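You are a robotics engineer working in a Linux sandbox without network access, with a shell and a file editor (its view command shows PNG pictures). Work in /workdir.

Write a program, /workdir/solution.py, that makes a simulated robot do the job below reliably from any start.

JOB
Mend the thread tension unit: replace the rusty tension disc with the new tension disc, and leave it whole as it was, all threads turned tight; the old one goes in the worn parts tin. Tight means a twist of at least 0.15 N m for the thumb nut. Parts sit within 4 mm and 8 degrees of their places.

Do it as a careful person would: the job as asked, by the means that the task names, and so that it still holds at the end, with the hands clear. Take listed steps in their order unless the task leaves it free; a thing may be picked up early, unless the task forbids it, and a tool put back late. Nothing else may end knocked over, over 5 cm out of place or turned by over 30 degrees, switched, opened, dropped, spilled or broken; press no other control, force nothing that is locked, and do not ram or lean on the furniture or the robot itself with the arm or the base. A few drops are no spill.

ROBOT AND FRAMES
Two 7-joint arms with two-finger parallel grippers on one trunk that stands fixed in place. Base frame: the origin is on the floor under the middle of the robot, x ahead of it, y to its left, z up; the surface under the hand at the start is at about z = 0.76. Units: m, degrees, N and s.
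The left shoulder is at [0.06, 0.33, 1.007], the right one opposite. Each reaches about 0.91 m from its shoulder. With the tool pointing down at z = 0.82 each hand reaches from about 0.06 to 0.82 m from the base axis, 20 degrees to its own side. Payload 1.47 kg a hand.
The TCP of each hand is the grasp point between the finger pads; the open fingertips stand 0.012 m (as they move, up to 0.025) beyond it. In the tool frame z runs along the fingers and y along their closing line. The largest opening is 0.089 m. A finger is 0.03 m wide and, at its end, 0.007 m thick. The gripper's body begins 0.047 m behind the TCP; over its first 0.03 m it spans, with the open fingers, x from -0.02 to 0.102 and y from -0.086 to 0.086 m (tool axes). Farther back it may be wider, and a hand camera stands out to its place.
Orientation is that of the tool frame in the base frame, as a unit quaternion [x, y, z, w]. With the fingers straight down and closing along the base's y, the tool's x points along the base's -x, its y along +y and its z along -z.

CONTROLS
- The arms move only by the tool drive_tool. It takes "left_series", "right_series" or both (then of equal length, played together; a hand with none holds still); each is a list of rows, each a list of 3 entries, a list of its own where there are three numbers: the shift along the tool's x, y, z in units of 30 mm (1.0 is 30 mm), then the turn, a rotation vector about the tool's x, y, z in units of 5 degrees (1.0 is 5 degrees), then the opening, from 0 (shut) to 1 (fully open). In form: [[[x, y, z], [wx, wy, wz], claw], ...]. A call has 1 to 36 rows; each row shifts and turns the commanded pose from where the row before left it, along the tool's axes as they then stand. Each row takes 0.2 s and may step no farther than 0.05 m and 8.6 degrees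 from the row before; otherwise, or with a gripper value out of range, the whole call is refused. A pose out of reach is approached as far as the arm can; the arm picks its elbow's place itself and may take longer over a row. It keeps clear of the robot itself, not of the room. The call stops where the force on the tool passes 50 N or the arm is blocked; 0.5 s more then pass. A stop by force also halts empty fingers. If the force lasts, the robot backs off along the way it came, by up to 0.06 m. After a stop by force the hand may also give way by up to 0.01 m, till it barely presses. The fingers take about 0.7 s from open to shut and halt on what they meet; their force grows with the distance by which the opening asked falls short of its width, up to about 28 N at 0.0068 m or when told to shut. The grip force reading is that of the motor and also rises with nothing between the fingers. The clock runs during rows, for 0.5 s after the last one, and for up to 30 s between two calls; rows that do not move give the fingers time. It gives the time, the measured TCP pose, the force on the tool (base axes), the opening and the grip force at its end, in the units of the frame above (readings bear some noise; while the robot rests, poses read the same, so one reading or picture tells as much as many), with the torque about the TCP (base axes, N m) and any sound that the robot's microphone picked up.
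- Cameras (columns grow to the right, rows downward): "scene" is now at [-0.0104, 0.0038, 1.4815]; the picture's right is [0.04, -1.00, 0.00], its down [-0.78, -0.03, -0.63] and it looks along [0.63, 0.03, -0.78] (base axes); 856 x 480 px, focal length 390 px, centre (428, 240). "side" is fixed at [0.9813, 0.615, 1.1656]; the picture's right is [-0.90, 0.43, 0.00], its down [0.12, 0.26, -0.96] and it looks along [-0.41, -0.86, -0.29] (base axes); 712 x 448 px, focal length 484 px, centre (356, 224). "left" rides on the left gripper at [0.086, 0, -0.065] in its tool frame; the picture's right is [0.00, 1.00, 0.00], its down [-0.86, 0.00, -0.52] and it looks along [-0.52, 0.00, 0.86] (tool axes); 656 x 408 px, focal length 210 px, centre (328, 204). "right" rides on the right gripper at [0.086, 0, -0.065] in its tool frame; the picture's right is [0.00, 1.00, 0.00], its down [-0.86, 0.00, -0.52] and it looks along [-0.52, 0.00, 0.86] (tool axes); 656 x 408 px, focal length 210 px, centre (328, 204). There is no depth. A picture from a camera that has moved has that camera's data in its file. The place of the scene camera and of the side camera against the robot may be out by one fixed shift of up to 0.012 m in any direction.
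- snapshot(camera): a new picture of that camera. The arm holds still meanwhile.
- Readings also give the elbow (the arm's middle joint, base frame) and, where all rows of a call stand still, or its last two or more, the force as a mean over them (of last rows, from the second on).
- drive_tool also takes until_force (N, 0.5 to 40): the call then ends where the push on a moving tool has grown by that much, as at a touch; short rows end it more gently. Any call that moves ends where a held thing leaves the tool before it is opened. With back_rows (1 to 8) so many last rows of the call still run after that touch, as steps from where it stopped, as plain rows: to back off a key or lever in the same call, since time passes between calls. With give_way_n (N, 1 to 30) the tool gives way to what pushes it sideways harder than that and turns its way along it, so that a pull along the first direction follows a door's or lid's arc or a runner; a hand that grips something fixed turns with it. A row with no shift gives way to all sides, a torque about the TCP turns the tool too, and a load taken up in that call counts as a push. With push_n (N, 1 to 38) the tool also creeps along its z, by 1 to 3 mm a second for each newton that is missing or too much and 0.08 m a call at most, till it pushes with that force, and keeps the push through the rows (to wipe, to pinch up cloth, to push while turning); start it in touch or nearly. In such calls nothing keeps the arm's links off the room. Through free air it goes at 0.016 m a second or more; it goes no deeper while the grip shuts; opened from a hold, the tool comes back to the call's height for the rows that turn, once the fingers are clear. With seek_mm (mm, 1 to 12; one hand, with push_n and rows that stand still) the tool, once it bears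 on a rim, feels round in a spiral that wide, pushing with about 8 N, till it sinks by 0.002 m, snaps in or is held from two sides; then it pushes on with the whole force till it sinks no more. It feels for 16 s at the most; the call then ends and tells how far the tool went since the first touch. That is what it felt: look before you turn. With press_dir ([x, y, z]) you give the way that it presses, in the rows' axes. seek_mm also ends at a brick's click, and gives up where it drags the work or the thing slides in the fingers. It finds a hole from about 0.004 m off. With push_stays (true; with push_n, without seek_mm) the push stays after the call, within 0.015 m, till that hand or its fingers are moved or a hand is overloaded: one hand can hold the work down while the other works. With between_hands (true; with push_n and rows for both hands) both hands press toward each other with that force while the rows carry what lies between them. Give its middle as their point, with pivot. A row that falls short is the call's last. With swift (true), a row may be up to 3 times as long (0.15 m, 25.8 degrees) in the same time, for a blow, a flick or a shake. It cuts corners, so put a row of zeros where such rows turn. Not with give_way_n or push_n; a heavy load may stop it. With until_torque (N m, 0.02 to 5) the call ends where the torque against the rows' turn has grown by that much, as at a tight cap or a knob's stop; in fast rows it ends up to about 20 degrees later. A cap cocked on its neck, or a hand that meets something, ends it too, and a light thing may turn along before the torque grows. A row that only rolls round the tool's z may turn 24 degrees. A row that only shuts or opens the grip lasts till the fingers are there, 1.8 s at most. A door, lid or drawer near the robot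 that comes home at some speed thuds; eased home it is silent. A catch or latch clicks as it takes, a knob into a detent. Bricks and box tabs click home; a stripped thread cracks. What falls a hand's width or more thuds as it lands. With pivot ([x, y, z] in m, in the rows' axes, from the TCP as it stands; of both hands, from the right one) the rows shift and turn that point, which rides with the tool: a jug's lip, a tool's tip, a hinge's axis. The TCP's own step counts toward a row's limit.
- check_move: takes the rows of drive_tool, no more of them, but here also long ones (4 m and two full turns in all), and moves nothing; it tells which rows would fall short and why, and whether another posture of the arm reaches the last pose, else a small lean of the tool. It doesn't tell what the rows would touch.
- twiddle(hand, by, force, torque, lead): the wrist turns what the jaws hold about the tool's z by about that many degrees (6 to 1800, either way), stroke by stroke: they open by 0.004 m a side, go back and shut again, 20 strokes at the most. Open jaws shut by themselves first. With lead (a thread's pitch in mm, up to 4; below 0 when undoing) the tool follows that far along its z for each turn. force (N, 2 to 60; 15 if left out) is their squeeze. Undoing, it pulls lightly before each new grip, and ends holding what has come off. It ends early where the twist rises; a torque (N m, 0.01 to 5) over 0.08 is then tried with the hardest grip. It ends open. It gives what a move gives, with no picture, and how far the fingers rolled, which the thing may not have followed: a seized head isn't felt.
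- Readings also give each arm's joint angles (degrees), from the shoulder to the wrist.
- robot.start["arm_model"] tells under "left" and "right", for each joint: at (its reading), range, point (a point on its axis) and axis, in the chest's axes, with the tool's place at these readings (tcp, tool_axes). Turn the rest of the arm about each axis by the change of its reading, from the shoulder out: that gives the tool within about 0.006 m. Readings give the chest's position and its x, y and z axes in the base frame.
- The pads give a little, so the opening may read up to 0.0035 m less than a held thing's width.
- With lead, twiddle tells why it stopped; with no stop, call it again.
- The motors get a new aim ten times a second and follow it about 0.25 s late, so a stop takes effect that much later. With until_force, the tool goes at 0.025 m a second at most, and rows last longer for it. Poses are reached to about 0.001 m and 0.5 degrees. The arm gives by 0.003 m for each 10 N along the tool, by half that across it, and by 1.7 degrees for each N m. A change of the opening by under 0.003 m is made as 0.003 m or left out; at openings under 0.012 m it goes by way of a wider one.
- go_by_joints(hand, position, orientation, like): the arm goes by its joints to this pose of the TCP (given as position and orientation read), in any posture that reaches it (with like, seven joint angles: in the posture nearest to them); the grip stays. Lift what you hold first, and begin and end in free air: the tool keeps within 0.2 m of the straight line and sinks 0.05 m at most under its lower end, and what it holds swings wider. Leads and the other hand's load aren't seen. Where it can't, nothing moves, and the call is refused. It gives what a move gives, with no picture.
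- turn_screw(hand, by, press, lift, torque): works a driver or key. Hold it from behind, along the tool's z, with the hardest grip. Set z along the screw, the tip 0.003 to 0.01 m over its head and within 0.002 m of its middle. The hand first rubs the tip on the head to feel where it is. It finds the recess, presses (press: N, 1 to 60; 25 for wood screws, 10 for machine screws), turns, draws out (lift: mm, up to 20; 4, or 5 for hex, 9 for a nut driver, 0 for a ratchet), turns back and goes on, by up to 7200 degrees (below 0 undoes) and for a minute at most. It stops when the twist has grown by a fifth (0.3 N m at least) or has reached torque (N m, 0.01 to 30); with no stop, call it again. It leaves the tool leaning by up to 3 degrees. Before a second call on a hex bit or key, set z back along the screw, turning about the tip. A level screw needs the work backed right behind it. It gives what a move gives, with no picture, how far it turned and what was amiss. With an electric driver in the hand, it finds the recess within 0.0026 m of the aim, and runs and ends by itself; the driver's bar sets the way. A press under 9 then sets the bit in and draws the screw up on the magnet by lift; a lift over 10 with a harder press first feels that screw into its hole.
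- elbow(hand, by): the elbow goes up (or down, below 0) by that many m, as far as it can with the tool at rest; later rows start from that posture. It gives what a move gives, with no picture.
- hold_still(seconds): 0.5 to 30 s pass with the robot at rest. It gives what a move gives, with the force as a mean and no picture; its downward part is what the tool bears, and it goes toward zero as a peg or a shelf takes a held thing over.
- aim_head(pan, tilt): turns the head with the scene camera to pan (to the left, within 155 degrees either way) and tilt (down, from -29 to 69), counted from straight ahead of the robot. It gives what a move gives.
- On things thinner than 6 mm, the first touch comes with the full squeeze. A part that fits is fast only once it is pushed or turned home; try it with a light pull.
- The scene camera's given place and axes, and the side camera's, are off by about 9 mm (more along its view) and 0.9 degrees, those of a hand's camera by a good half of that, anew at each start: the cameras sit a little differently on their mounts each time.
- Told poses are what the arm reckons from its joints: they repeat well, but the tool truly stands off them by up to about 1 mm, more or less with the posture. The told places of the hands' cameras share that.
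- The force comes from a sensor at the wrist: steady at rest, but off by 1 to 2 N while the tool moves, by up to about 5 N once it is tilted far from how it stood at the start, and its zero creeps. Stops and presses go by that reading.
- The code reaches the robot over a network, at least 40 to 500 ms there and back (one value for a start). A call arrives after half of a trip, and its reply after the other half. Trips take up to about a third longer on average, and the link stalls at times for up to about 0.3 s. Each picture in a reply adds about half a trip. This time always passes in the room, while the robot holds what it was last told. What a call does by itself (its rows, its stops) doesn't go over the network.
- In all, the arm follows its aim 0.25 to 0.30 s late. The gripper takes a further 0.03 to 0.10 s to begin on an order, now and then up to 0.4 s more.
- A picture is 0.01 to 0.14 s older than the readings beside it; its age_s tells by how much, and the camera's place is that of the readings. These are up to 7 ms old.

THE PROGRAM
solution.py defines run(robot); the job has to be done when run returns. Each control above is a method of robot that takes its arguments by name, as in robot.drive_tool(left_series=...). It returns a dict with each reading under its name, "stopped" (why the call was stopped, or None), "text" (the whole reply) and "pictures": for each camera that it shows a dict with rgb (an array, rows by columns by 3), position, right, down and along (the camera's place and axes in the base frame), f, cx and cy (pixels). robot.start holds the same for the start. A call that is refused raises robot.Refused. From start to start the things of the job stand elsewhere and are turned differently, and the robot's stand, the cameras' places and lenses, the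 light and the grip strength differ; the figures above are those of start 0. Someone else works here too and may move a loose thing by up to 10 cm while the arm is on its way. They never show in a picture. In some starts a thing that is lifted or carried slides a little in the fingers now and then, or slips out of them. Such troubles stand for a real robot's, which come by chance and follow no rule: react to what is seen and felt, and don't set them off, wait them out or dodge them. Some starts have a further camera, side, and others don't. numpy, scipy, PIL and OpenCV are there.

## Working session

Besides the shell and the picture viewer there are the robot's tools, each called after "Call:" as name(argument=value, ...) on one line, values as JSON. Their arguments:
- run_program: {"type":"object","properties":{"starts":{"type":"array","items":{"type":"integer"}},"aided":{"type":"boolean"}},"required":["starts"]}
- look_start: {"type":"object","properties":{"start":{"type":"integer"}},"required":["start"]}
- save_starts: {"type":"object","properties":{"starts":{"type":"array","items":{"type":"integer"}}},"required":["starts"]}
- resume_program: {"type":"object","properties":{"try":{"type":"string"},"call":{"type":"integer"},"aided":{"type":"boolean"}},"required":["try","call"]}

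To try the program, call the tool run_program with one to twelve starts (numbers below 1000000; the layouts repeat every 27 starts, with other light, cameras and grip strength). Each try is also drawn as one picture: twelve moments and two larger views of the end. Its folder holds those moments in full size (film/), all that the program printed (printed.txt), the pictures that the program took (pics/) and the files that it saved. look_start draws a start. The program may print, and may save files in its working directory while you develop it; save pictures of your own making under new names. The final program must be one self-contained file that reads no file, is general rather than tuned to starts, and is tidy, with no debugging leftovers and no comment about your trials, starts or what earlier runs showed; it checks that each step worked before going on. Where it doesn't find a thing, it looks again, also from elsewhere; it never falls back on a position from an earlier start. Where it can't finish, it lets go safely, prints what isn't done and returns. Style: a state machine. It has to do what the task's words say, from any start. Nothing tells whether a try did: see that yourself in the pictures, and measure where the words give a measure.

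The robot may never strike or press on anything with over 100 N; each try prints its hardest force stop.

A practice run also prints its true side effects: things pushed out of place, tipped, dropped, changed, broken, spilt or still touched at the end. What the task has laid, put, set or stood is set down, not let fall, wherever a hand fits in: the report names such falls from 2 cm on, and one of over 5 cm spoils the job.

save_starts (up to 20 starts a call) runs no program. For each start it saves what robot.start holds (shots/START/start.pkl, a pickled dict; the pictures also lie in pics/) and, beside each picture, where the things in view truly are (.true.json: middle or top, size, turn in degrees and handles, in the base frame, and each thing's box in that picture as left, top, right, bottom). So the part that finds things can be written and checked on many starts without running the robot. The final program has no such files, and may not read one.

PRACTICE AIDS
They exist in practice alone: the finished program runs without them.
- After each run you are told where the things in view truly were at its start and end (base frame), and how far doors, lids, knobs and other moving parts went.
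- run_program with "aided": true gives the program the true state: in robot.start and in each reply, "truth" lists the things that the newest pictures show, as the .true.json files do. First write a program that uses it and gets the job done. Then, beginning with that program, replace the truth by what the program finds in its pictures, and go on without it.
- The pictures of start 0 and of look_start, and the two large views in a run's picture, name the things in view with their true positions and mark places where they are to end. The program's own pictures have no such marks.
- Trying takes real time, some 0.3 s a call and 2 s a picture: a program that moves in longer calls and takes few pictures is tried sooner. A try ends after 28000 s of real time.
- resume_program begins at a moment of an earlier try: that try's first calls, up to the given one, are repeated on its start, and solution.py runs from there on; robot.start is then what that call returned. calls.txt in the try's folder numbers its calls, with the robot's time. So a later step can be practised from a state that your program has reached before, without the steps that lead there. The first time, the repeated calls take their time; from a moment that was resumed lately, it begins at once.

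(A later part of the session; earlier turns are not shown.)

```bash
cd /workdir; cut -c1-260 runs/013_start0/log.txt | head -240
```

```text
#1 3s drive<move<go l [360.2, 460.3, 1080.0] ln0.1,0.0 yw45 j-147 F[0.1, -0.3, 0.0] Tz0.00 w88.7/0  
#2 5s drive<move<go r [359.6, -459.6, 1079.8] ln-0.2,0.1 yw-45 j-117 F[-0.2, 0.1, -0.2] Tz0.02 w88.7/0  
#3 6s go r [359.6, -459.8, 1079.7] ln-0.2,0.2 yw-45 j-117 F[-0.1, 0.0, -0.2] Tz0.02 w88.7/0  
#4 snap 0 scene go 
arm right
#5 9s drive<move<go r [532.4, -130.8, 980.0] ln-0.3,0.0 yw-6 j-128 F[0.0, -0.1, -0.1] Tz0.01 w50.0/0  
#6 snap 1 right snap<go 
#7 10s drive<move<over<go r [588.1, -108.1, 889.5] ln-0.3,-0.1 yw-6 j-125 F[-0.1, 0.1, 0.1] Tz0.02 w50.0/0  
#8 snap 2 right snap<go 
#9 12s drive<go r [588.2, -108.3, 889.3] ln-0.3,0.1 yw-111 j-27 F[-0.1, 0.1, -0.4] Tz-0.01 w50.0/0  
#10 snap 3 right snap<go 
#11 14s drive<go r [588.4, -108.6, 889.5] ln-0.2,0.1 yw162 j59 F[0.0, 0.0, 0.1] Tz0.01 w50.0/0  
#12 snap 4 right snap<go 
#13 16s drive<go r [587.8, -108.8, 889.2] ln-0.1,0.1 yw76 j145 F[-0.2, -0.1, 0.0] Tz0.00 w50.0/0  
#14 snap 5 right snap<go 
#15 17s drive<move<go r [569.9, -115.7, 919.5] ln0.0,0.0 yw76 j143 F[0.0, 0.0, 0.2] Tz0.00 w50.0/0  
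#16 snap 6 right snap<go 
#17 19s drive<move<over<go r [588.9, -107.3, 875.0] ln0.0,0.0 yw76 j146 F[0.2, 0.1, 0.2] Tz0.02 w0.0/23  
#18 19s drive<set_opening<go r [588.2, -107.6, 874.8] ln0.0,0.0 yw76 j146 F[-0.1, -0.1, -0.1] Tz0.01 w0.0/23  
#19 21s drive<lift<feel_down<go r [588.9, -108.2, 862.8] ln0.0,0.0 yw76 j146 F[0.0, 0.2, 0.0] Tz0.01 w0.0/23 STOP 6 (right hand): force 
#20 22s drive<lift<go r [587.8, -108.4, 871.7] ln0.0,0.0 yw76 j145 F[0.0, 0.0, -0.2] Tz-0.01 w0.0/23  
#21 24s drive<set_opening<go r [587.8, -107.9, 871.6] ln0.0,0.0 yw76 j145 F[0.1, 0.1, -0.1] Tz0.00 w36.7/0  
#22 26s drive<lift<feel_down<go r [588.3, -108.1, 850.8] ln0.0,0.0 yw76 j146 F[0.1, 0.1, -0.1] Tz0.01 w36.7/0  
#23 snap 7 right snap<go 
#24 27s drive<wind<go r [588.3, -108.4, 850.8] ln0.0,0.0 yw63 j159 F[-0.2, 0.2, -0.1] Tz0.00 w36.7/0  
#25 28s drive<set_opening<go r [587.4, -108.1, 850.7] ln-0.1,0.1 yw63 j159 F[-2.8, 0.3, 0.7] Tz0.01 w24.8/27  
#26 30s drive<torque_steps<go r [587.4, -108.1, 850.8] ln0.0,0.0 yw66 j156 F[-3.6, -0.2, 0.2] Tz-0.05 w24.8/28  
   nut yaw -102.0 blk -106.0 [-0.01, -0.08, -0.05]
#27 31s drive<torque_steps<go r [587.4, -108.1, 850.7] ln0.2,-0.1 yw71 j152 F[-3.6, 0.1, 0.3] Tz-0.03 w24.8/28  
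   nut yaw -98.0 blk -106.0 [0.01, -0.08, -0.03]
#28 32s drive<torque_steps<go r [587.4, -108.1, 850.8] ln0.3,-0.0 yw74 j149 F[-3.5, -0.3, 0.6] Tz-0.03 w24.8/28  
   nut yaw -94.0 blk -106.0 [0.0, -0.07, -0.03]
#29 33s drive<torque_steps<go r [587.8, -108.1, 850.9] ln0.0,0.0 yw78 j144 F[-3.3, 0.0, 0.1] Tz-0.03 w24.8/28  spr[588, -108, 813] y-106 t0 nut[588, -108, 831] y-90 t0
   nut yaw -90.0 blk -106.0 [0.04, -0.12, -0.03]
#30 34s drive<torque_steps<go r [587.5, -108.1, 850.8] ln0.2,-0.0 yw82 j141 F[-3.6, -0.1, 0.5] Tz-0.01 w24.8/28  spr[588, -108, 812] y-106 t0 nut[588, -108, 830] y-86 t0
   nut yaw -86.0 blk -106.0 [0.02, -0.09, -0.01]
#31 35s drive<torque_steps<go r [587.5, -108.1, 850.8] ln0.2,0.1 yw86 j137 F[-1.1, 0.1, 0.2] Tz0.01 w24.8/28  
   nut yaw -81.0 blk -106.0 [-0.06, -0.11, 0.01]
#32 38s drive<go r [587.8, -108.8, 851.8] ln0.1,0.0 yw27 j-146 F[-1.9, -1.6, 2.1] Tz0.02 w24.8/28  nut[588, -108, 831] y-141 t0
#33 42s drive<wind<go r [588.5, -107.2, 851.5] ln-0.0,-0.2 yw80 j143 F[-0.2, 0.4, 0.2] Tz0.01 w37.2/0  
#34 43s drive<set_opening<go r [587.7, -107.6, 851.6] ln-0.1,-0.1 yw80 j143 F[-3.6, 0.6, 1.0] Tz0.03 w24.8/28  
#35 47s drive<go r [588.1, -108.6, 852.6] ln-0.0,0.1 yw40 j-160 F[-3.1, -1.1, 1.7] Tz0.02 w24.8/28  nut[588, -108, 832] y178 t0
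#36 51s drive<wind<go r [588.6, -108.4, 852.4] ln0.0,0.0 yw80 j142 F[0.2, 0.2, 0.2] Tz0.02 w37.2/0  
#37 52s drive<set_opening<go r [587.8, -108.1, 852.3] ln-0.2,-0.1 yw80 j142 F[-2.1, 0.2, 0.6] Tz-0.02 w25.3/28  
#38 56s drive<go r [587.9, -108.7, 853.3] ln-0.1,-0.0 yw41 j-160 F[-2.7, -1.8, 1.6] Tz0.00 w25.3/28  nut[588, -108, 833] y139 t0
#39 60s drive<wind<go r [588.7, -107.8, 853.2] ln-0.0,-0.2 yw80 j143 F[0.0, 0.2, -0.1] Tz0.01 w37.2/0  
#40 62s drive<set_opening<go r [587.9, -107.4, 853.3] ln-0.1,-0.1 yw80 j142 F[-2.5, 0.2, 0.0] Tz0.01 w25.5/28  
#41 65s drive<go r [588.3, -108.3, 854.0] ln-0.1,0.1 yw40 j-160 F[-2.7, -2.0, 1.3] Tz0.00 w25.5/28  nut[588, -108, 834] y99 t0
#42 70s drive<wind<go r [587.9, -108.4, 854.3] ln0.1,-0.1 yw80 j142 F[-0.2, -0.1, -0.3] Tz0.01 w37.5/0  
#43 71s drive<set_opening<go r [587.8, -107.9, 854.3] ln0.1,-0.1 yw80 j142 F[-2.4, -0.1, 0.8] Tz0.02 w24.8/28  
#44 74s drive<go r [587.8, -108.8, 855.1] ln-0.1,0.1 yw41 j-160 F[-2.4, -2.1, 2.6] Tz-0.02 w24.8/28  nut[588, -108, 835] y58 t0
#45 78s drive<wind<go r [588.3, -107.1, 855.4] ln0.0,0.0 yw80 j143 F[-0.1, 0.1, -0.1] Tz-0.01 w36.7/0  
#46 79s drive<set_opening<go r [588.1, -107.4, 855.4] ln-0.1,-0.1 yw80 j143 F[-2.3, 0.3, 0.3] Tz-0.02 w25.3/28  cup[589, -108, 803] y-106 t0 spr[589, -108, 812] y-106 t0 old[589, -108, 795] y-106 t0
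#47 83s drive<go r [588.4, -108.3, 856.3] ln-0.1,-0.0 yw40 j-160 F[-2.6, -1.5, 1.2] Tz-0.01 w25.3/28  nut[588, -108, 836] y19 t0
#48 84s drive<lift<go r [588.4, -108.3, 856.4] ln-0.1,0.1 yw40 j-160 F[0.2, 1.1, -4.6] Tz0.04 w25.3/28  
#49 85s drive<lift<go r [588.4, -108.3, 856.4] ln-0.2,-0.2 yw40 j-160 F[-2.2, -2.7, 0.0] Tz0.01 w25.3/28  
#50 89s drive<wind<go r [588.2, -107.7, 856.7] ln0.0,0.2 yw80 j143 F[-0.2, 0.2, -0.1] Tz0.01 w37.2/0  
#51 90s drive<set_opening<go r [588.0, -107.9, 856.5] ln0.0,0.2 yw80 j143 F[-0.6, 0.2, 0.0] Tz-0.01 w25.5/28  
#52 94s drive<go r [588.5, -108.5, 857.1] ln-0.1,0.2 yw40 j-160 F[-0.2, -0.2, 2.6] Tz0.01 w25.5/28  nut[589, -108, 836] y-21 t0
#53 94s drive<lift<go r [588.2, -108.3, 858.4] ln-0.1,0.1 yw40 j-160 F[-0.5, -1.5, -0.4] Tz0.00 w25.5/28  nut[588, -108, 838] y-21 t0
#54 95s drive<lift<go r [588.1, -108.2, 872.3] ln0.1,0.0 yw40 j-160 F[0.0, 0.1, 0.0] Tz0.01 w25.5/28  nut[588, -108, 852] y-21 t0
#55 snap 8 right snap<go nut[588, -108, 851] y-21 t0
plan [ 0.562 -0.227] (np.float64(0.8057625448619722), np.float64(0.0), 0)
#56 98s drive<move<over<park<go r [562.6, -227.7, 872.2] ln0.3,-0.1 yw0 j-127 F[0.0, 0.0, 0.1] Tz0.01 w25.5/28  nut[563, -227, 851] y-61 t0
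#57 snap 9 right snap<park<go 
#58 99s drive<lift<park<go r [562.7, -227.3, 807.5] ln0.3,-0.1 yw0 j-126 F[0.0, 0.2, 0.0] Tz0.02 w25.5/28  nut[563, -227, 787] y-61 t0
#59 101s drive<lift<feel_down<park<go r [562.9, -227.1, 788.2] ln0.3,0.0 yw0 j-125 F[0.2, 0.1, 0.3] Tz-0.01 w25.5/27 STOP 7 (right hand): force nut[563, -226, 768] y-61 t0
#60 102s drive<set_opening<park<go r [562.8, -227.1, 788.2] ln0.3,0.0 yw0 j-125 F[0.1, 0.1, 0.1] Tz0.00 w38.5/0  nut[563, -226, 767] y-61 t0
#61 snap 10 right snap<park<go 
#62 104s drive<lift<park<go r [563.2, -227.3, 872.3] ln0.3,0.0 yw0 j-128 F[0.1, 0.2, -0.1] Tz0.01 w38.5/0  
#63 snap 11 right snap<park<go 
#64 106s drive<move<over<take<go r [588.6, -108.2, 872.0] ln-0.4,-0.2 yw-6 j-116 F[0.5, 0.1, -0.1] Tz0.01 w25.5/0  
#65 snap 12 right snap<take<go 
#66 107s drive<move<take<go r [588.4, -107.6, 864.9] ln-0.2,-0.1 yw-5 j-116 F[0.1, 0.1, 0.0] Tz0.02 w25.5/0  
#67 110s drive<lift<feel_down<take<go r [588.3, -107.8, 835.8] ln-0.2,-0.1 yw-5 j-115 F[0.1, 0.1, 0.1] Tz-0.01 w25.5/0  
#68 snap 13 right snap<take<go 
#69 112s drive<set_opening<take<go r [588.1, -107.5, 835.8] ln-0.2,-0.1 yw-5 j-115 F[0.1, 0.1, 0.2] Tz-0.01 w14.0/18  spr[589, -107, 812] y-110 t0
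#70 113s drive<lift<take<go r [588.6, -108.0, 872.0] ln-0.2,-0.1 yw-5 j-116 F[0.3, -0.1, 0.2] Tz-0.01 w14.0/18  spr[589, -108, 849] y-110 t0
#71 snap 14 right snap<take<go spr[589, -107, 849] y-110 t0
plan [ 0.64  -0.227] (np.float64(0.08971301553028589), np.float64(-10.0), 0)
#72 116s drive<move<over<park<go r [640.4, -226.7, 871.8] ln-0.2,0.0 yw-10 j-126 F[0.0, 0.0, 0.1] Tz0.01 w13.5/15  spr[641, -226, 849] y-119 t0
#73 snap 15 right snap<park<go 
#74 117s drive<lift<park<go r [639.8, -226.8, 812.9] ln-0.1,0.0 yw-10 j-124 F[0.1, 0.1, 0.3] Tz0.01 w13.5/16  spr[641, -226, 790] y-119 t0
#75 119s drive<lift<feel_down<park<go r [639.9, -226.9, 793.7] ln-0.2,0.0 yw-10 j-124 F[0.1, 0.2, 0.6] Tz0.02 w13.5/15 STOP 7 (right hand): force spr[641, -226, 771] y-119 t0
#76 120s drive<set_opening<park<go r [639.9, -226.9, 793.6] ln-0.2,0.0 yw-10 j-124 F[0.2, 0.1, 0.2] Tz0.01 w26.5/0  spr[641, -226, 770] y-119 t0
#77 snap 16 right snap<park<go 
#78 122s drive<lift<park<go r [639.9, -227.1, 872.0] ln-0.1,0.1 yw-10 j-126 F[0.2, -0.2, -0.1] Tz0.02 w26.5/0  
#79 snap 17 right snap<park<go 
#80 124s drive<move<over<take<go r [588.0, -108.4, 872.3] ln0.1,-0.2 yw-6 j-116 F[0.2, -0.2, 0.0] Tz0.00 w44.5/0  
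#81 snap 18 right snap<take<go 
#82 125s drive<move<take<go r [588.0, -107.5, 865.1] ln0.0,0.0 yw-6 j-115 F[0.1, 0.1, 0.3] Tz0.01 w44.5/0  
#83 128s drive<lift<feel_down<take<go r [588.4, -107.8, 825.9] ln-0.0,-0.1 yw-6 j-114 F[0.0, 0.1, 0.2] Tz0.01 w44.0/0  
#84 snap 19 right snap<take<go 
#85 130s drive<set_opening<take<go r [588.5, -108.2, 826.1] ln-0.0,-0.1 yw-6 j-114 F[0.0, 0.1, 0.0] Tz0.01 w31.5/28  cup[589, -107, 803] y-105 t0 old[589, -107, 795] y-105 t0
#86 131s drive<lift<take<go r [588.1, -107.8, 835.9] ln-0.0,-0.1 yw-6 j-115 F[0.1, -0.3, -1.0] Tz0.01 w31.5/28  cup[588, -107, 813] y-106 t0 old[588, -107, 805] y-106 t0
#87 snap 20 right snap<take<go old[588, -107, 806] y-106 t0
#88 133s rest<take<go r [588.1, -108.1, 836.6] ln-0.0,-0.1 yw-6 j-115 F[-0.1, 0.1, -0.6] Tz0.01 w31.5/28  old[588, -107, 805] y-106 t0
clings [ 0.08 -0.04 -0.62]
#89 snap 21 right snap<take<go 
#90 135s rest<take<go r [588.0, -108.1, 836.7] ln-0.0,-0.1 yw-6 j-115 F[0.1, 0.0, -0.2] Tz0.01 w31.5/28  old[588, -108, 795] y-106 t0
clings [ 0.05 -0.05 -0.29]
#91 snap 22 right snap<take<go 
#92 136s drive<lift<take<go r [588.2, -108.2, 871.8] ln-0.0,-0.1 yw-6 j-116 F[0.0, 0.1, -0.2] Tz-0.01 w31.5/28  cup[588, -108, 848] y-106 t0
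#93 snap 23 right snap<take<go cup[588, -107, 849] y-106 t0
plan [ 0.703 -0.188] (np.float64(0.11560887972970939), np.float64(0.0), 0)
#94 138s drive<move<over<park<go r [702.8, -187.7, 871.5] ln-0.0,0.3 yw0 j-141 F[-0.2, 0.4, -0.3] Tz0.01 w30.7/27  cup[704, -187, 848] y-105 t0
#95 snap 24 right snap<park<go cup[704, -188, 848] y-105 t0
#96 140s drive<lift<park<go r [703.7, -188.3, 807.5] ln0.1,0.3 yw-0 j-139 F[-0.1, 0.3, -0.2] Tz0.00 w30.7/27  cup[704, -188, 784] y-105 t0
#97 142s drive<lift<feel_down<park<go r [703.4, -187.6, 787.3] ln0.1,0.2 yw-0 j-139 F[0.2, 0.3, 0.5] Tz0.00 w30.7/27 STOP 7 (right hand): force cup[704, -187, 764] y-105 t0
#98 143s drive<set_opening<park<go r [703.4, -187.6, 787.3] ln0.1,0.2 yw-0 j-139 F[-0.2, 0.2, 0.1] Tz0.01 w44.0/0  
#99 snap 25 right snap<park<go 
#100 145s drive<lift<park<go r [703.2, -188.1, 871.7] ln0.1,0.3 yw-0 j-141 F[-0.1, 0.3, 0.0] Tz0.01 w44.0/0  
#101 snap 26 right snap<park<go 
#102 147s drive<move<over<take<go r [588.0, -108.0, 871.8] ln0.1,-0.1 yw-6 j-116 F[-0.1, 0.3, 0.0] Tz0.01 w52.0/0  
#103 snap 27 right snap<take<go 
#104 148s drive<move<take<go r [588.1, -107.6, 864.7] ln-0.0,-0.1 yw-6 j-116 F[0.1, 0.2, 0.1] Tz0.01 w52.0/0  
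#105 152s drive<lift<feel_down<take<go r [587.8, -108.1, 816.3] ln-0.0,-0.1 yw-6 j-114 F[-0.1, 0.4, 0.2] Tz0.01 w52.0/0  
#106 snap 28 right snap<take<go 
#107 154s drive<set_opening<take<go r [587.8, -108.1, 816.5] ln-0.0,-0.1 yw-6 j-114 F[-0.1, 0.5, 0.1] Tz0.01 w39.3/28  old[588, -107, 795] y-106 t1
#108 155s drive<lift<take<go r [588.4, -108.1, 872.3] ln-0.0,-0.1 yw-6 j-116 F[-0.1, 0.2, -0.3] Tz0.00 w39.3/28  old[589, -108, 851] y-106 t1
#109 snap 29 right snap<take<go 
plan [0.524 0.05  0.771] (np.float64(24.719216795075596), np.float64(30.0), 0)
#110 158s drive<move<over<go r [523.4, 50.2, 872.0] ln-0.2,-0.1 yw30 j-137 F[-0.3, 0.2, -0.1] Tz0.00 w39.3/28  old[524, 51, 850] y-70 t1
#111 snap 30 right snap<go old[524, 51, 851] y-70 t1
#112 159s drive<move<go r [523.3, 49.0, 825.0] ln-0.1,-0.1 yw30 j-136 F[-0.2, 0.2, -0.2] Tz0.02 w39.3/28  old[524, 50, 804] y-70 t1
#113 162s drive<lift<feel_down<go r [523.7, 49.7, 789.6] ln0.0,-0.1 yw30 j-135 F[0.0, 0.4, 0.2] Tz0.02 w39.3/28 STOP 11 (right hand): force old[524, 50, 768] y-71 t0
#114 163s drive<set_opening<go r [523.7, 49.7, 789.6] ln-0.1,-0.0 yw30 j-135 F[-0.1, 0.2, 0.1] Tz0.02 w47.5/0  
#115 165s drive<lift<go r [523.3, 49.2, 872.1] ln-0.1,-0.0 yw30 j-137 F[-0.3, 0.2, 0.4] Tz0.01 w47.5/0  
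#116 snap 31 right snap<go 
plan [ 0.687 -0.087] (np.float64(23.791847542484746), np.float64(-40.0), 0)
#117 167s drive<move<over<pick<go r [686.6, -87.3, 871.6] ln-0.0,0.3 yw-40 j-95 F[-0.1, 0.3, 0.1] Tz0.00 w56.5/0  
#118 snap 32 right snap<pick<go 
#119 169s drive<move<pick<go r [687.8, -87.2, 821.1] ln0.2,0.2 yw-40 j-94 F[0.0, 0.3, 0.3] Tz0.01 w56.5/0  
#120 snap 33 right snap<pick<go 
#121 171s drive<lift<feel_down<pick<go r [686.8, -86.9, 786.1] ln0.2,0.2 yw-40 j-93 F[0.0, 0.4, 0.1] Tz0.01 w56.5/0  
#122 snap 34 right snap<pick<go 
#123 173s drive<set_opening<pick<go r [686.7, -86.9, 785.9] ln0.2,0.2 yw-40 j-93 F[0.0, 0.2, 0.2] Tz0.01 w40.0/28  new[687, -86, 764] y-167 t0
#124 174s drive<lift<pick<go r [686.7, -86.8, 871.8] ln0.1,0.2 yw-40 j-95 F[-0.3, 0.6, -0.2] Tz0.00 w40.0/28  new[688, -87, 850] y-167 t0
#125 snap 35 right snap<pick<go 
#126 176s drive<lift<over<fit<go r [686.7, -86.9, 874.9] ln0.2,0.2 yw-40 j-95 F[-0.2, 0.3, -0.3] Tz0.00 w40.0/28  new[688, -87, 853] y-167 t0
#127 178s drive<move<over<fit<go r [588.6, -107.6, 875.6] ln0.0,0.0 yw-6 j-116 F[0.0, 0.3, -0.1] Tz0.01 w39.5/28  new[589, -107, 854] y-138 t0
#128 snap 36 right snap<fit<go 
#129 180s drive<move<fit<go r [587.2, -108.6, 868.0] ln0.0,0.0 yw-6 j-116 F[-0.1, 0.4, 0.0] Tz0.00 w39.5/28  new[587, -108, 846] y-138 t0
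#130 182s drive<lift<feel_down<fit<go r [587.4, -108.8, 839.8] ln0.0,0.0 yw-6 j-115 F[1.0, 1.3, -0.4] Tz0.01 w39.5/28 STOP 9 (right hand): force new[588, -108, 818] y-138 t0
#131 snap 37 right snap<fit<go 
#132 191s drive<fit<go r [587.3, -109.2, 816.8] ln0.1,0.2 yw-6 j-114 F[0.4, 0.8, 1.2] Tz0.02 w39.5/28 the right tool went since the first touch: [-0.0004, -0.0009, 0.0] STOP 3 (right hand): it sank and bears again, or is held from two sides new[587, -109, 795]
#133 snap 38 right snap<fit<go 
#134 192s drive<set_opening<fit<go r [587.2, -109.3, 816.7] ln0.1,0.2 yw-6 j-114 F[-0.2, 0.3, 0.1] Tz0.01 w51.5/0  
#135 194s drive<lift<fit<go r [586.9, -109.5, 872.6] ln0.2,0.2 yw-6 j-116 F[-0.2, 0.5, 0.2] Tz0.01 w51.5/0  
#136 snap 39 right snap<fit<go 
plan [ 0.703 -0.188] (np.float64(0.11460569292164237), np.float64(0.0), 0)
#137 195s drive<move<over<pick<go r [703.0, -188.5, 872.3] ln-0.3,0.2 yw0 j-141 F[-0.1, 0.5, 0.3] Tz0.00 w47.5/0  
#138 snap 40 right snap<pick<go 
#139 197s drive<move<pick<go r [703.2, -187.0, 822.2] ln0.0,0.1 yw-0 j-140 F[-0.2, 0.2, 0.1] Tz0.02 w47.5/0  
#140 snap 41 right snap<pick<go 
#141 200s drive<lift<feel_down<pick<go r [704.0, -187.1, 786.9] ln0.0,0.1 yw-0 j-139 F[-0.2, 0.3, 0.2] Tz0.02 w47.5/0  
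#142 snap 42 right snap<pick<go 
#143 202s drive<set_opening<pick<go r [704.2, -187.1, 787.3] ln0.0,0.1 yw-0 j-139 F[-0.3, 0.3, 0.2] Tz0.02 w30.7/28  
#144 204s drive<lift<pick<go r [704.0, -187.1, 871.4] ln0.0,0.1 yw-0 j-141 F[-0.2, 0.2, -0.3] Tz-0.01 w30.7/28  cup[704, -186, 848] y-105 t0
#145 snap 43 right snap<pick<go cup[704, -187, 849] y-105 t0
#146 205s drive<lift<over<fit<go r [703.9, -186.9, 875.4] ln0.1,0.1 yw-0 j-141 F[-0.2, 0.3, -0.2] Tz0.01 w30.7/29  cup[704, -186, 852] y-105 t0
#147 206s drive<move<over<fit<go r [587.6, -109.2, 874.5] ln-0.0,-0.2 yw-5 j-116 F[0.1, 0.0, 0.0] Tz0.03 w30.7/28  cup[587, -109, 851] y-110 t0
#148 snap 44 right snap<fit<go cup[587, -108, 851] y-110 t0
#149 207s drive<move<fit<go r [588.5, -108.4, 868.1] ln-0.1,-0.1 yw-6 j-116 F[-0.1, 0.4, 0.0] Tz0.01 w30.7/28  cup[588, -108, 845] y-110 t0
#150 210s drive<lift<feel_down<fit<go r [588.8, -108.4, 846.9] ln-0.0,-0.1 yw-6 j-115 F[-0.3, -0.1, 0.6] Tz0.03 w30.7/28 STOP 8 (right hand): force cup[588, -108, 823] y-110 t0
#151 snap 45 right snap<fit<go 
#152 215s drive<fit<go r [588.4, -108.5, 826.0] ln-0.0,-0.2 yw-6 j-115 F[-0.5, 0.1, 1.0] Tz0.01 w30.7/28 the right tool went since the first touch: [-0.0003, -0.0002, -0.0206] STOP 3 (right hand): it sank and bears again, or is held from two sides new[588, -10
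#153 snap 46 right snap<fit<go 
#154 216s drive<set_opening<fit<go r [588.5, -108.4, 826.0] ln-0.0,-0.1 yw-6 j-115 F[-0.2, 0.3, 0.2] Tz0.03 w44.0/0  
#155 218s drive<lift<fit<go r [588.5, -109.2, 872.0] ln-0.0,-0.1 yw-6 j-116 F[-0.2, 0.2, 0.0] Tz0.01 w44.0/0  
#156 snap 47 right snap<fit<go 
plan [ 0.64  -0.227] (np.float64(0.08310074724790006), np.float64(-10.0), 0)
#157 220s drive<move<over<pick<go r [640.1, -226.5, 872.6] ln-0.1,0.0 yw-10 j-126 F[-0.2, 0.4, 0.4] Tz0.01 w30.0/0  
#158 snap 48 right snap<pick<go 
#159 221s drive<move<pick<go r [640.6, -225.2, 828.4] ln-0.0,-0.2 yw-10 j-124 F[-0.3, 0.5, 0.2] Tz0.00 w30.0/0  
#160 snap 49 right snap<pick<go 
#161 224s drive<lift<feel_down<pick<go r [641.3, -225.8, 793.1] ln-0.0,-0.2 yw-10 j-124 F[-0.2, 0.2, 0.2] Tz0.02 w30.0/0  
#162 snap 50 right snap<pick<go 
#163 226s drive<set_opening<pick<go r [641.4, -225.9, 793.4] ln-0.0,-0.2 yw-10 j-124 F[-0.2, 0.2, 0.4] Tz0.01 w13.5/18  spr[641, -225, 771] y-118 t0
#164 227s drive<lift<pick<go r [640.8, -226.1, 871.8] ln-0.0,-0.2 yw-10 j-126 F[-0.1, 0.2, 0.1] Tz0.00 w13.5/19  spr[641, -225, 849] y-119 t0
#165 snap 51 right snap<pick<go 
#166 228s drive<lift<over<fit<go r [640.9, -226.0, 875.1] ln-0.0,-0.1 yw-10 j-126 F[-0.2, 0.1, -0.2] Tz0.00 w13.5/18  spr[641, -226, 852] y-118 t0
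#167 230s drive<move<over<fit<go r [588.6, -108.9, 874.5] ln0.3,0.1 yw-6 j-116 F[0.1, 0.2, -0.3] Tz0.01 w13.5/18  spr[588, -108, 852] y-114 t0
#168 snap 52 right snap<fit<go spr[587, -107, 852] y-114 t0
#169 231s drive<move<fit<go r [589.0, -109.1, 868.3] ln0.3,0.1 yw-6 j-116 F[-0.1, 0.4, 0.2] Tz0.01 w13.5/18  spr[589, -108, 845] y-114 t0
#170 234s drive<lift<feel_down<fit<go r [588.8, -109.4, 835.2] ln0.3,0.1 yw-6 j-115 F[-0.1, 0.5, 0.4] Tz0.02 w13.5/19 STOP 10 (right hand): force spr[588, -109, 812] y-114 t0
#171 snap 53 right snap<fit<go 
#172 235s drive<set_opening<fit<go r [588.9, -109.4, 835.2] ln0.3,0.1 yw-6 j-115 F[-0.1, 0.5, 0.2] Tz0.02 w26.0/0  
#173 236s drive<lift<fit<go r [588.7, -109.2, 871.8] ln0.3,0.1 yw-6 j-116 F[-0.1, 0.3, 0.0] Tz0.02 w26.0/0  
#174 snap 54 right snap<fit<go 
plan [ 0.562 -0.227] (np.float64(0.0848002684693585), np.float64(-10.0), 0)
#175 238s drive<move<over<pick<go r [562.0, -227.4, 872.2] ln-0.1,0.1 yw-10 j-119 F[-0.3, 0.1, 0.1] Tz0.02 w42.0/0  
#176 snap 55 right snap<pick<go 
#177 240s drive<move<pick<go r [562.7, -225.5, 822.6] ln-0.2,0.1 yw-10 j-118 F[-0.4, 0.5, 0.3] Tz0.01 w42.0/0  
#178 snap 56 right snap<pick<go 
#179 242s drive<lift<feel_down<pick<go r [563.1, -225.7, 787.3] ln-0.2,0.0 yw-10 j-116 F[-0.1, 0.4, 0.2] Tz0.02 w42.0/0  
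#180 snap 57 right snap<pick<go 
#181 244s drive<set_opening<pick<go r [563.1, -225.6, 787.4] ln-0.2,0.1 yw-10 j-116 F[-0.2, 0.4, 0.3] Tz0.02 w25.3/28  nut[563, -225, 768] y-61 t0
#182 245s drive<lift<pick<go r [563.2, -226.3, 872.5] ln-0.2,0.1 yw-10 j-119 F[-0.3, 0.3, 0.0] Tz0.01 w25.3/28  nut[563, -226, 853] y-61 t0
#183 snap 58 right snap<pick<go 
#184 247s drive<lift<over<fit<go r [563.3, -226.1, 874.3] ln-0.1,0.1 yw-10 j-119 F[-0.1, 0.3, -0.2] Tz0.00 w25.3/28  nut[564, -226, 854] y-61 t0
#185 248s drive<move<over<fit<go r [589.1, -108.9, 874.7] ln-0.0,-0.3 yw32 j-153 F[0.1, 0.0, -0.1] Tz0.01 w25.3/28  nut[589, -108, 855] y-19 t1
#186 snap 59 right snap<fit<go nut[589, -108, 854] y-19 t0
#187 249s drive<move<fit<go r [587.2, -108.1, 868.1] ln-0.1,-0.1 yw32 j-153 F[-0.2, 0.2, 0.2] Tz0.01 w25.3/28  nut[587, -108, 848] y-19 t0
#188 251s drive<lift<feel_down<fit<go r [587.6, -109.0, 856.3] ln-0.1,-0.1 yw32 j-152 F[0.2, 0.3, 0.6] Tz0.01 w25.3/28 STOP 5 (right hand): force spr[589, -109, 812] y-114 t0 nut[588, -108, 836] y-19 t0
#189 snap 60 right snap<fit<go 
#190 255s drive<go r [587.8, -108.0, 855.5] ln-0.2,-0.2 yw92 j131 F[-2.0, -1.7, 4.1] Tz0.04 w25.3/28  
#191 snap 61 right snap<go 
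#192 256s drive<lift<go r [587.7, -108.0, 855.5] ln-0.1,-0.1 yw92 j132 F[-0.6, -0.3, 2.3] Tz0.01 w25.3/28  
#193 257s drive<lift<go r [587.7, -108.0, 855.5] ln-0.2,-0.1 yw92 j132 F[1.2, 1.2, -3.9] Tz0.00 w25.3/28  
#194 258s drive<lift<go r [587.7, -108.0, 855.5] ln-0.1,-0.2 yw92 j132 F[-1.7, -0.8, 1.5] Tz0.00 w25.3/28  
#195 262s drive<wind<go r [587.6, -107.9, 853.5] ln0.1,0.2 yw24 j-144 F[-0.3, 0.3, 0.1] Tz0.01 w36.7/0  
#196 263s drive<set_opening<go r [587.9, -108.7, 853.5] ln0.0,0.0 yw24 j-143 F[1.1, -1.9, 0.7] Tz0.03 w24.8/28  
#197 267s drive<go r [587.7, -107.8, 852.8] ln-0.2,0.0 yw64 j158 F[0.9, 0.5, 0.2] Tz0.03 w24.8/28  nut[588, -108, 835] y82 t0
#198 271s drive<wind<go r [587.7, -107.5, 852.8] ln0.1,0.2 yw22 j-141 F[-0.3, 0.2, 0.1] Tz0.02 w36.7/0  
#199 272s drive<set_opening<go r [587.7, -109.0, 852.5] ln0.2,0.2 yw21 j-141 F[0.2, -0.8, 0.2] Tz0.02 w25.5/28  
#200 276s drive<go r [587.8, -108.0, 851.6] ln-0.2,0.1 yw61 j160 F[0.7, 0.8, 0.4] Tz-0.02 w25.5/28  nut[588, -108, 834] y122 t0
#201 281s drive<wind<go r [587.3, -108.1, 851.4] ln0.1,0.1 yw21 j-141 F[-0.1, 0.2, 0.2] Tz0.02 w37.2/0  
#202 282s drive<set_opening<go r [587.7, -109.1, 851.6] ln0.2,0.0 yw21 j-141 F[0.9, -2.3, 0.9] Tz-0.01 w24.8/28  
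#203 286s drive<go r [587.5, -108.3, 850.6] ln-0.1,0.1 yw61 j160 F[1.7, 0.6, 0.3] Tz-0.01 w24.8/28  spr[589, -109, 813] y-114 t0 nut[588, -108, 833] y163 t0
#204 290s drive<wind<go r [587.0, -108.1, 850.3] ln-0.2,-0.2 yw22 j-141 F[-0.3, 0.3, 0.0] Tz0.02 w36.7/0  spr[589, -109, 812] y-114 t0
#205 291s drive<set_opening<go r [587.9, -109.0, 850.4] ln-0.1,-0.2 yw22 j-141 F[0.0, -1.4, 0.5] Tz0.02 w25.3/28  
#206 296s drive<go r [587.4, -108.4, 849.4] ln-0.1,0.2 yw62 j160 F[1.1, 0.6, 0.2] Tz-0.02 w25.3/28  nut[588, -108, 832] y-157 t0
#207 300s drive<wind<go r [587.6, -108.5, 849.5] ln-0.1,-0.2 yw22 j-141 F[-0.1, 0.3, 0.1] Tz0.00 w36.7/0  
#208 302s drive<set_opening<go r [587.8, -109.0, 849.7] ln-0.1,-0.2 yw22 j-141 F[0.4, -1.3, 0.3] Tz-0.01 w25.5/28  
#209 311s drive<go r [587.7, -108.2, 848.6] ln-0.1,-0.1 yw62 j161 F[0.9, 0.8, 0.1] Tz-0.01 w25.5/28  nut[588, -108, 831] y-116 t0
#210 316s drive<wind<go r [587.1, -108.4, 849.5] ln0.1,0.2 yw23 j-142 F[-0.1, 0.3, 0.1] Tz0.00 w37.2/0  
#211 317s drive<set_opening<go r [587.8, -109.1, 848.8] ln0.1,0.2 yw23 j-142 F[1.9, -1.8, 1.0] Tz0.00 w24.8/28  
#212 324s drive<go r [587.6, -108.4, 848.1] ln-0.1,-0.1 yw116 j112 F[-0.5, -0.4, 0.2] Tz-0.05 w24.8/28 STOP 28 (right hand): the torque grew by the amount asked nut[588, -108, 830] y-22 t0
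#213 snap 62 right snap<go 
#214 326s drive<wind<go r [588.2, -107.1, 848.0] ln0.2,-0.1 yw-132 j8 F[0.0, 0.5, 0.2] Tz0.02 w36.7/0  
#215 327s drive<set_opening<go r [587.7, -108.6, 847.9] ln0.0,-0.1 yw-132 j8 F[0.4, 0.2, 0.4] Tz0.07 w25.3/28  
#216 328s drive<torque_steps<go r [587.7, -108.6, 847.9] ln0.0,-0.1 yw-136 j12 F[-0.3, 0.2, 0.4] Tz0.13 w25.3/28  
   nut yaw -26.0 blk -106.0 [-0.16, -0.04, 0.13]
#217 330s drive<torque_steps<go r [587.7, -108.6, 847.9] ln0.0,-0.1 yw-140 j15 F[0.0, -0.2, 0.4] Tz0.08 w25.3/28  
   nut yaw -30.0 blk -106.0 [0.0, 0.04, 0.08]
#218 331s drive<torque_steps<go r [587.7, -108.6, 847.8] ln0.2,-0.2 yw-144 j19 F[0.5, 0.0, 0.1] Tz0.10 w25.3/28  
   nut yaw -34.0 blk -106.0 [0.1, -0.01, 0.1]
#219 332s drive<torque_steps<go r [587.7, -108.6, 847.8] ln-0.1,-0.1 yw-148 j22 F[-0.2, -0.7, 0.6] Tz0.10 w25.3/28  
   nut yaw -38.0 blk -106.0 [0.2, 0.03, 0.1]
```

```bash
cd /workdir; cut -c1-200 runs/013_start0/log.txt | tail -n +241; for s in 1 2 3 4 6 8 9 14; do echo == $s; grep -A1 -E "torque_steps" runs/013_start$s/log.txt | grep "nut yaw" | awk '{printf "%s/%s/%s ", $3,$5,$8}'; echo; grep -E "torque grew|clings|MOVED" runs/013_start$s/log.txt | cut -c1-200; done
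```

```text
#220 333s drive<torque_steps<go r [587.7, -108.6, 847.8] ln-0.1,-0.0 yw-152 j26 F[0.4, 0.2, 0.2] Tz0.23 w25.3/28  
   nut yaw -42.0 blk -106.0 [0.02, 0.09, 0.23]
#221 334s drive<torque_steps<go r [587.7, -108.6, 847.8] ln0.0,0.0 yw-156 j30 F[-0.8, -1.5, 0.8] Tz0.17 w25.3/28  
   nut yaw -46.0 blk -106.0 [0.2, 0.07, 0.17]
#222 335s drive<torque_steps<go r [587.7, -108.6, 847.8] ln-0.1,-0.0 yw-160 j34 F[-0.9, -0.7, 1.0] Tz0.23 w25.3/28  
   nut yaw -50.0 blk -106.0 [0.13, -0.06, 0.23]
#223 336s drive<torque_steps<go r [587.7, -108.6, 847.8] ln-0.1,-0.0 yw-164 j38 F[-0.9, -0.7, 1.2] Tz0.25 w25.3/28  
   nut yaw -54.0 blk -106.0 [-0.03, 0.09, 0.25]
#224 337s drive<torque_steps<go r [587.7, -108.6, 847.8] ln-0.1,-0.0 yw-168 j41 F[-0.7, -1.1, 1.1] Tz0.24 w25.3/28  
   nut yaw -56.0 blk -106.0 [0.05, 0.03, 0.24]
#225 338s drive<torque_steps<go r [587.8, -108.6, 847.7] ln-0.1,-0.0 yw-172 j45 F[0.2, -0.3, 0.2] Tz0.28 w25.3/28  
   nut yaw -57.0 blk -106.0 [-0.06, 0.02, 0.28]
#226 340s drive<torque_steps<go r [587.9, -108.6, 847.7] ln-0.1,-0.0 yw-176 j49 F[0.3, -0.1, 0.1] Tz0.22 w25.5/28  
   nut yaw -57.0 blk -106.0 [0.08, -0.05, 0.22]
#227 341s drive<torque_steps<go r [587.8, -108.6, 847.7] ln-0.1,-0.0 yw-180 j52 F[-0.4, -0.4, 0.4] Tz0.21 w25.5/28  
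   nut yaw -57.0 blk -106.0 [0.09, -0.03, 0.21]
#228 342s drive<set_opening<go r [587.7, -108.7, 847.6] ln-0.1,0.0 yw180 j53 F[-0.1, 0.1, 0.0] Tz0.00 w40.0/0  
#229 343s drive<lift<go r [587.7, -108.4, 900.3] ln-0.1,0.1 yw180 j51 F[-0.1, 0.1, -0.3] Tz0.00 w40.5/0  
#230 snap 63 right snap<go 
== 1
-130.0/-134.0/-0.05] -126.0/-134.0/-0.04] -122.0/-134.0/-0.04] -118.0/-134.0/-0.03] -114.0/-134.0/-0.02] -110.0/-134.0/-0.03] -79.0/-135.0/0.08] -83.0/-135.0/0.1] -87.0/-135.0/0.1] -91.0/-135.0/0.17] -95.0/-135.0/0.21] -99.0/-135.0/0.2] -103.0/-135.0/0.17] -106.0/-135.0/0.26] -109.0/-135.0/0.38] 
clings [ 0.15  0.38 -0.62]
clings [ 0.15  0.39 -0.5 ]
clings [ 0.1   0.46 -0.19]
#216 327s drive<go r [640.7, -76.3, 848.0] ln0.4,-0.2 yw54 j123 F[-1.1, 0.1, 0.2] Tz-0.10 w25.2/28 STOP 29 (right hand): the torque grew by the amount asked spr[640, -77, 812] y-134 t0 nut[641, -76, 8
== 2
-123.0/-127.0/-0.05] -119.0/-127.0/-0.05] -115.0/-127.0/-0.03] -111.0/-127.0/0.0] -107.0/-127.0/0.03] -103.0/-127.0/-0.02] -69.0/-127.0/0.06] -73.0/-127.0/0.11] -77.0/-127.0/0.12] -80.0/-127.0/0.18] -85.0/-127.0/0.18] -88.0/-127.0/0.27] -92.0/-127.0/0.27] -96.0/-127.0/0.18] -100.0/-127.0/0.29] -103.0/-127.0/0.26] -105.0/-127.0/0.31] 
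clings [ 0.14 -0.03 -0.42]
clings [ 0.11 -0.08 -0.36]
clings [ 0.11 -0.08 -0.35]
clings [ 0.17 -0.01 -0.27]
#224 372s drive<go r [711.5, -126.0, 847.3] ln0.4,-0.3 yw101 j117 F[0.7, -1.0, 0.4] Tz-0.05 w24.8/28 STOP 29 (right hand): the torque grew by the amount asked nut[712, -126, 830] y-65 t0
== 3
-88.0/-92.0/-0.03] -84.0/-92.0/-0.03] -80.0/-92.0/-0.01] -76.0/-92.0/-0.02] -72.0/-92.0/-0.01] -68.0/-92.0/-0.03] -19.0/-93.0/0.08] -23.0/-93.0/0.09] -27.0/-93.0/0.12] -30.0/-93.0/0.16] -34.0/-93.0/0.16] -38.0/-93.0/0.17] -41.0/-93.0/0.19] -42.0/-93.0/0.12] -42.0/-93.0/0.1] -42.0/-93.0/0.1] -44.0/-93.0/0.19] -47.0/-94.0/0.2] 
clings [-0.12 -0.47 -0.93]
clings [-0.15 -0.5  -0.62]
#218 387s drive<go r [626.5, 42.8, 847.7] ln-0.2,-0.3 yw93 j102 F[-2.1, -1.0, 0.4] Tz-0.04 w24.9/28 STOP 28 (right hand): the torque grew by the amount asked nut[626, 43, 830] y-15 t0
== 4
-92.0/-96.0/-0.05] -88.0/-96.0/-0.04] -85.0/-96.0/-0.03] -81.0/-96.0/-0.02] -76.0/-96.0/-0.04] -73.0/-96.0/-0.02] -122.0/-97.0/0.04] -126.0/-97.0/0.11] -130.0/-97.0/0.11] -134.0/-97.0/0.14] -138.0/-97.0/0.15] -142.0/-97.0/0.13] -145.0/-97.0/0.24] -149.0/-97.0/0.17] -153.0/-97.0/0.27] -156.0/-97.0/0.27] -156.0/-97.0/0.23] -157.0/-97.0/0.18] 
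clings [ 0.05  0.01 -1.03]
clings [ 0.08 -0.01 -1.03]
clings [ 0.08  0.   -0.77]
#216 334s drive<go l [710.0, 79.4, 847.1] ln-0.4,0.0 yw58 j-104 F[0.4, -1.6, -0.3] Tz-0.11 w25.2/28 STOP 27 (left hand): the torque grew by the amount asked nut[710, 80, 830] y-118 t0
== 6
-39.0/-43.0/-0.07] -35.0/-43.0/-0.04] -31.0/-43.0/-0.04] -27.0/-43.0/-0.03] -23.0/-43.0/-0.02] -19.0/-43.0/-0.01] 11.0/-43.0/0.04] 7.0/-43.0/0.12] 3.0/-43.0/0.1] -1.0/-43.0/0.13] -5.0/-43.0/0.15] -9.0/-43.0/0.17] -13.0/-43.0/0.24] -17.0/-43.0/0.24] -21.0/-44.0/0.23] -23.0/-44.0/0.24] -24.0/-44.0/0.27] -24.0/-44.0/0.23] 
clings [-0.75  0.02 -0.65]
#210 317s drive<go r [702.4, -280.5, 848.0] ln-0.2,0.1 yw48 j127 F[-1.6, 0.5, -0.1] Tz-0.06 w25.5/28 STOP 29 (right hand): the torque grew by the amount asked nut[702, -281, 830] y15 t0
== 8
-96.0/-100.0/-0.04] -92.0/-100.0/-0.03] -88.0/-100.0/-0.02] -84.0/-100.0/-0.04] -80.0/-100.0/0.0] -77.0/-100.0/-0.01] -120.0/-99.0/0.09] -124.0/-99.0/0.09] -128.0/-99.0/0.12] -132.0/-99.0/0.14] -136.0/-99.0/0.21] -140.0/-99.0/0.23] -143.0/-99.0/0.23] -147.0/-99.0/0.28] -151.0/-99.0/0.25] -153.0/-101.0/0.26] -153.0/-101.0/0.23] -154.0/-101.0/0.18] 
clings [-0.1   0.   -0.47]
#212 363s drive<go l [579.4, -110.6, 848.1] ln-0.1,0.2 yw33 j-100 F[-0.1, 1.1, 0.1] Tz-0.06 w25.6/28 STOP 27 (left hand): the torque grew by the amount asked new[578, -112, 795] y-111 t0 cup[578, -112
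== 9
-130.0/-135.0/-0.04] -127.0/-135.0/-0.04] -123.0/-135.0/-0.03] -119.0/-135.0/-0.04] -115.0/-135.0/-0.01] -111.0/-135.0/-0.02] 90.0/-135.0/0.06] 86.0/-135.0/0.09] 82.0/-135.0/0.08] 78.0/-135.0/0.12] 74.0/-135.0/0.12] 71.0/-135.0/0.17] 67.0/-135.0/0.25] 66.0/-135.0/0.14] 65.0/-135.0/0.19] 65.0/-135.0/0.08] 65.0/-135.0/0.03] 65.0/-135.0/0.19] 
clings [-0.2  -0.08 -0.85]
clings [-0.29  0.65 -0.81]
clings [-0.21 -0.03 -0.55]
#220 362s drive<go l [466.5, 91.3, 849.8] ln-0.2,-0.4 yw59 j-99 F[-0.6, -1.4, -0.2] Tz-0.06 w25.6/28 STOP 27 (left hand): the torque grew by the amount asked nut[467, 91, 830] y94 t0
== 14
-133.0/-137.0/-0.02] -129.0/-137.0/-0.04] -125.0/-137.0/-0.04] -121.0/-137.0/-0.02] -117.0/-137.0/-0.03] -113.0/-137.0/0.01] -19.0/-137.0/0.05] -23.0/-137.0/0.06] -26.0/-137.0/0.11] -31.0/-137.0/0.14] -34.0/-137.0/0.11] -34.0/-137.0/0.13] -35.0/-137.0/0.15] -37.0/-137.0/0.13] -40.0/-137.0/0.18] -43.0/-139.0/0.18] -47.0/-141.0/0.2] -50.0/-143.0/0.18] 
clings [-0.2  -0.12 -0.7 ]
clings [-0.13 -0.13 -0.72]
#228 356s drive<go r [623.0, -173.9, 848.3] ln-0.0,0.2 yw91 j100 F[-1.3, -1.5, 0.0] Tz-0.08 w24.7/28 STOP 27 (right hand): the torque grew by the amount asked new[623, -174, 795] y47 t0 cup[623, -174,
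```

```bash
cd /workdir; for s in 5 7; do echo == $s; cut -c1-260 runs/013_start$s/log.txt | tail -24; done
```

```text
== 5
#76 123s drive<set_opening<park<go r [613.2, -268.6, 793.4] ln-0.0,-0.1 yw-10 j-124 F[-0.1, 0.1, -0.5] Tz0.01 w26.4/0  spr[613, -269, 770] y-88 t0
#77 snap 16 right snap<park<go 
#78 125s drive<lift<park<go r [612.8, -269.4, 871.6] ln-0.0,-0.1 yw-10 j-126 F[-0.1, 0.0, -0.4] Tz0.01 w26.4/0  
#79 snap 17 right snap<park<go 
#80 127s drive<move<over<take<go r [658.4, -157.8, 871.9] ln0.1,0.1 yw-15 j-118 F[-0.2, 0.0, -0.4] Tz0.01 w44.4/0  
#81 snap 18 right snap<take<go 
#82 129s drive<move<take<go r [659.4, -157.1, 864.7] ln0.1,0.1 yw-15 j-118 F[0.2, -0.1, -0.3] Tz0.00 w44.4/0  
#83 132s drive<lift<feel_down<take<go r [658.6, -156.6, 825.8] ln0.1,0.1 yw-15 j-117 F[0.1, 0.0, -0.3] Tz0.01 w44.4/0  
#84 snap 19 right snap<take<go 
#85 133s drive<set_opening<take<go r [658.5, -156.6, 826.0] ln0.1,0.1 yw-15 j-117 F[-0.1, 0.0, -0.3] Tz0.00 w31.2/28  
#86 135s drive<lift<take<go r [658.6, -156.6, 836.5] ln0.0,0.1 yw-15 j-117 F[0.1, 0.0, -0.8] Tz0.01 w31.2/28  cup[659, -157, 813] y-93 t0 old[659, -157, 805] y-93 t0
#87 snap 20 right snap<take<go 
#88 137s rest<take<go r [658.7, -156.7, 836.5] ln0.1,0.1 yw-15 j-117 F[0.0, -0.1, -0.4] Tz0.01 w31.2/28  old[659, -157, 795] y-94 t0
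clings [ 0.01 -0.01 -0.63]
#89 snap 21 right snap<take<go 
#90 138s drive<lift<take<go r [658.3, -156.3, 872.1] ln0.1,0.1 yw-15 j-118 F[0.1, -0.1, -0.3] Tz0.01 w0.0/22 STOP 4 (right hand): the held thing left the tool cup[659, -157, 803] y-89 t0
#91 snap 22 right snap<take<go 
LOST cup
#92 snap 23 right snap 
#93 142s rest r [658.4, -156.3, 872.2] ln0.1,0.1 yw-15 j-118 F[0.1, -0.1, -0.3] Tz0.01 w0.0/22  
#94 143s drive<lift r [658.4, -156.0, 900.6] ln0.1,0.2 yw-15 j-119 F[-0.1, -0.1, -0.2] Tz0.01 w0.0/22  
#95 snap 24 right snap 
#96 144s drive<move r [577.6, -156.3, 960.1] ln0.2,0.1 yw-15 j-112 F[-0.2, 0.1, -0.2] Tz0.01 w0.0/22  
#97 snap 25 right snap 
== 7
#43 71s drive<set_opening<go r [542.3, -44.2, 854.3] ln0.1,-0.1 yw27 j144 F[0.0, -0.5, -0.2] Tz0.00 w24.9/28  
#44 74s drive<go r [542.3, -44.1, 854.8] ln0.1,-0.0 yw-13 j-160 F[-0.7, 0.7, 1.0] Tz0.00 w24.9/28  nut[542, -44, 835] y61 t0
#45 78s drive<wind<go r [541.8, -43.6, 855.3] ln0.2,-0.2 yw26 j145 F[-0.4, 0.0, 0.4] Tz-0.01 w36.9/0  
#46 80s drive<set_opening<go r [542.1, -44.2, 855.7] ln0.1,-0.1 yw27 j144 F[0.0, -0.3, 0.5] Tz-0.02 w25.6/28  
#47 83s drive<go r [542.3, -44.2, 856.2] ln-0.0,-0.1 yw-13 j-160 F[-0.4, 0.1, 2.9] Tz-0.02 w25.6/28  nut[542, -44, 836] y21 t0
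#48 84s drive<lift<go r [542.3, -44.2, 856.2] ln0.1,-0.1 yw-14 j-160 F[2.1, 0.8, -3.6] Tz0.02 w25.6/28  
#49 85s drive<lift<go r [542.3, -44.2, 856.2] ln-0.0,-0.1 yw-14 j-160 F[-1.2, -0.5, 1.9] Tz0.01 w25.6/28  
#50 89s drive<wind<go r [542.8, -43.8, 856.4] ln0.1,-0.1 yw26 j145 F[0.2, 0.2, 0.2] Tz0.00 w37.6/0  
#51 90s drive<set_opening<go r [542.5, -43.9, 856.3] ln0.1,0.0 yw26 j144 F[-0.5, 0.3, -0.1] Tz0.00 w25.6/28  
#52 94s drive<go r [542.3, -44.2, 856.9] ln0.2,-0.0 yw-13 j-161 F[0.4, -0.4, 1.4] Tz0.00 w25.3/28  
#53 95s drive<lift<go r [542.4, -44.3, 858.4] ln0.3,-0.0 yw-14 j-160 F[0.6, -0.4, -0.2] Tz0.00 w25.3/28  nut[542, -44, 838] y-19 t0
#54 95s drive<lift<go r [541.9, -43.9, 872.2] ln0.4,0.1 yw-14 j-160 F[-0.3, 0.0, -0.2] Tz0.00 w25.3/28  nut[541, -44, 852] y-19 t0
#55 snap 8 right snap<go 
plan [ 0.595 -0.158] (np.float64(5.127091402321924), np.float64(-270.0), 0)
#56 99s drive<move<over<park<go r [595.3, -157.2, 871.9] ln0.0,0.3 yw90 j70 F[-0.1, -0.5, -0.4] Tz0.01 w24.9/28  nut[595, -158, 851] y74 t0
#57 snap 9 right snap<park<go 
#58 101s drive<lift<park<go r [595.1, -158.2, 814.5] ln-0.1,0.2 yw90 j68 F[-0.1, -0.2, 0.3] Tz0.00 w0.0/23 STOP 4 (right hand): the held thing left the tool nut[595, -159, 767] y75 t0
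LOST nut
#59 snap 10 right snap 
#60 104s rest r [595.0, -157.9, 814.8] ln0.0,0.2 yw90 j68 F[0.0, -0.1, 0.2] Tz0.00 w0.0/23  
#61 106s drive<lift r [595.1, -157.6, 899.2] ln0.0,0.2 yw90 j71 F[-0.2, 0.1, 0.1] Tz0.00 w0.0/23  
#62 snap 11 right snap 
#63 107s drive<move r [514.5, -157.6, 958.5] ln0.2,0.3 yw90 j70 F[0.2, -0.1, 0.0] Tz0.00 w0.0/22  
#64 snap 12 right snap 
```

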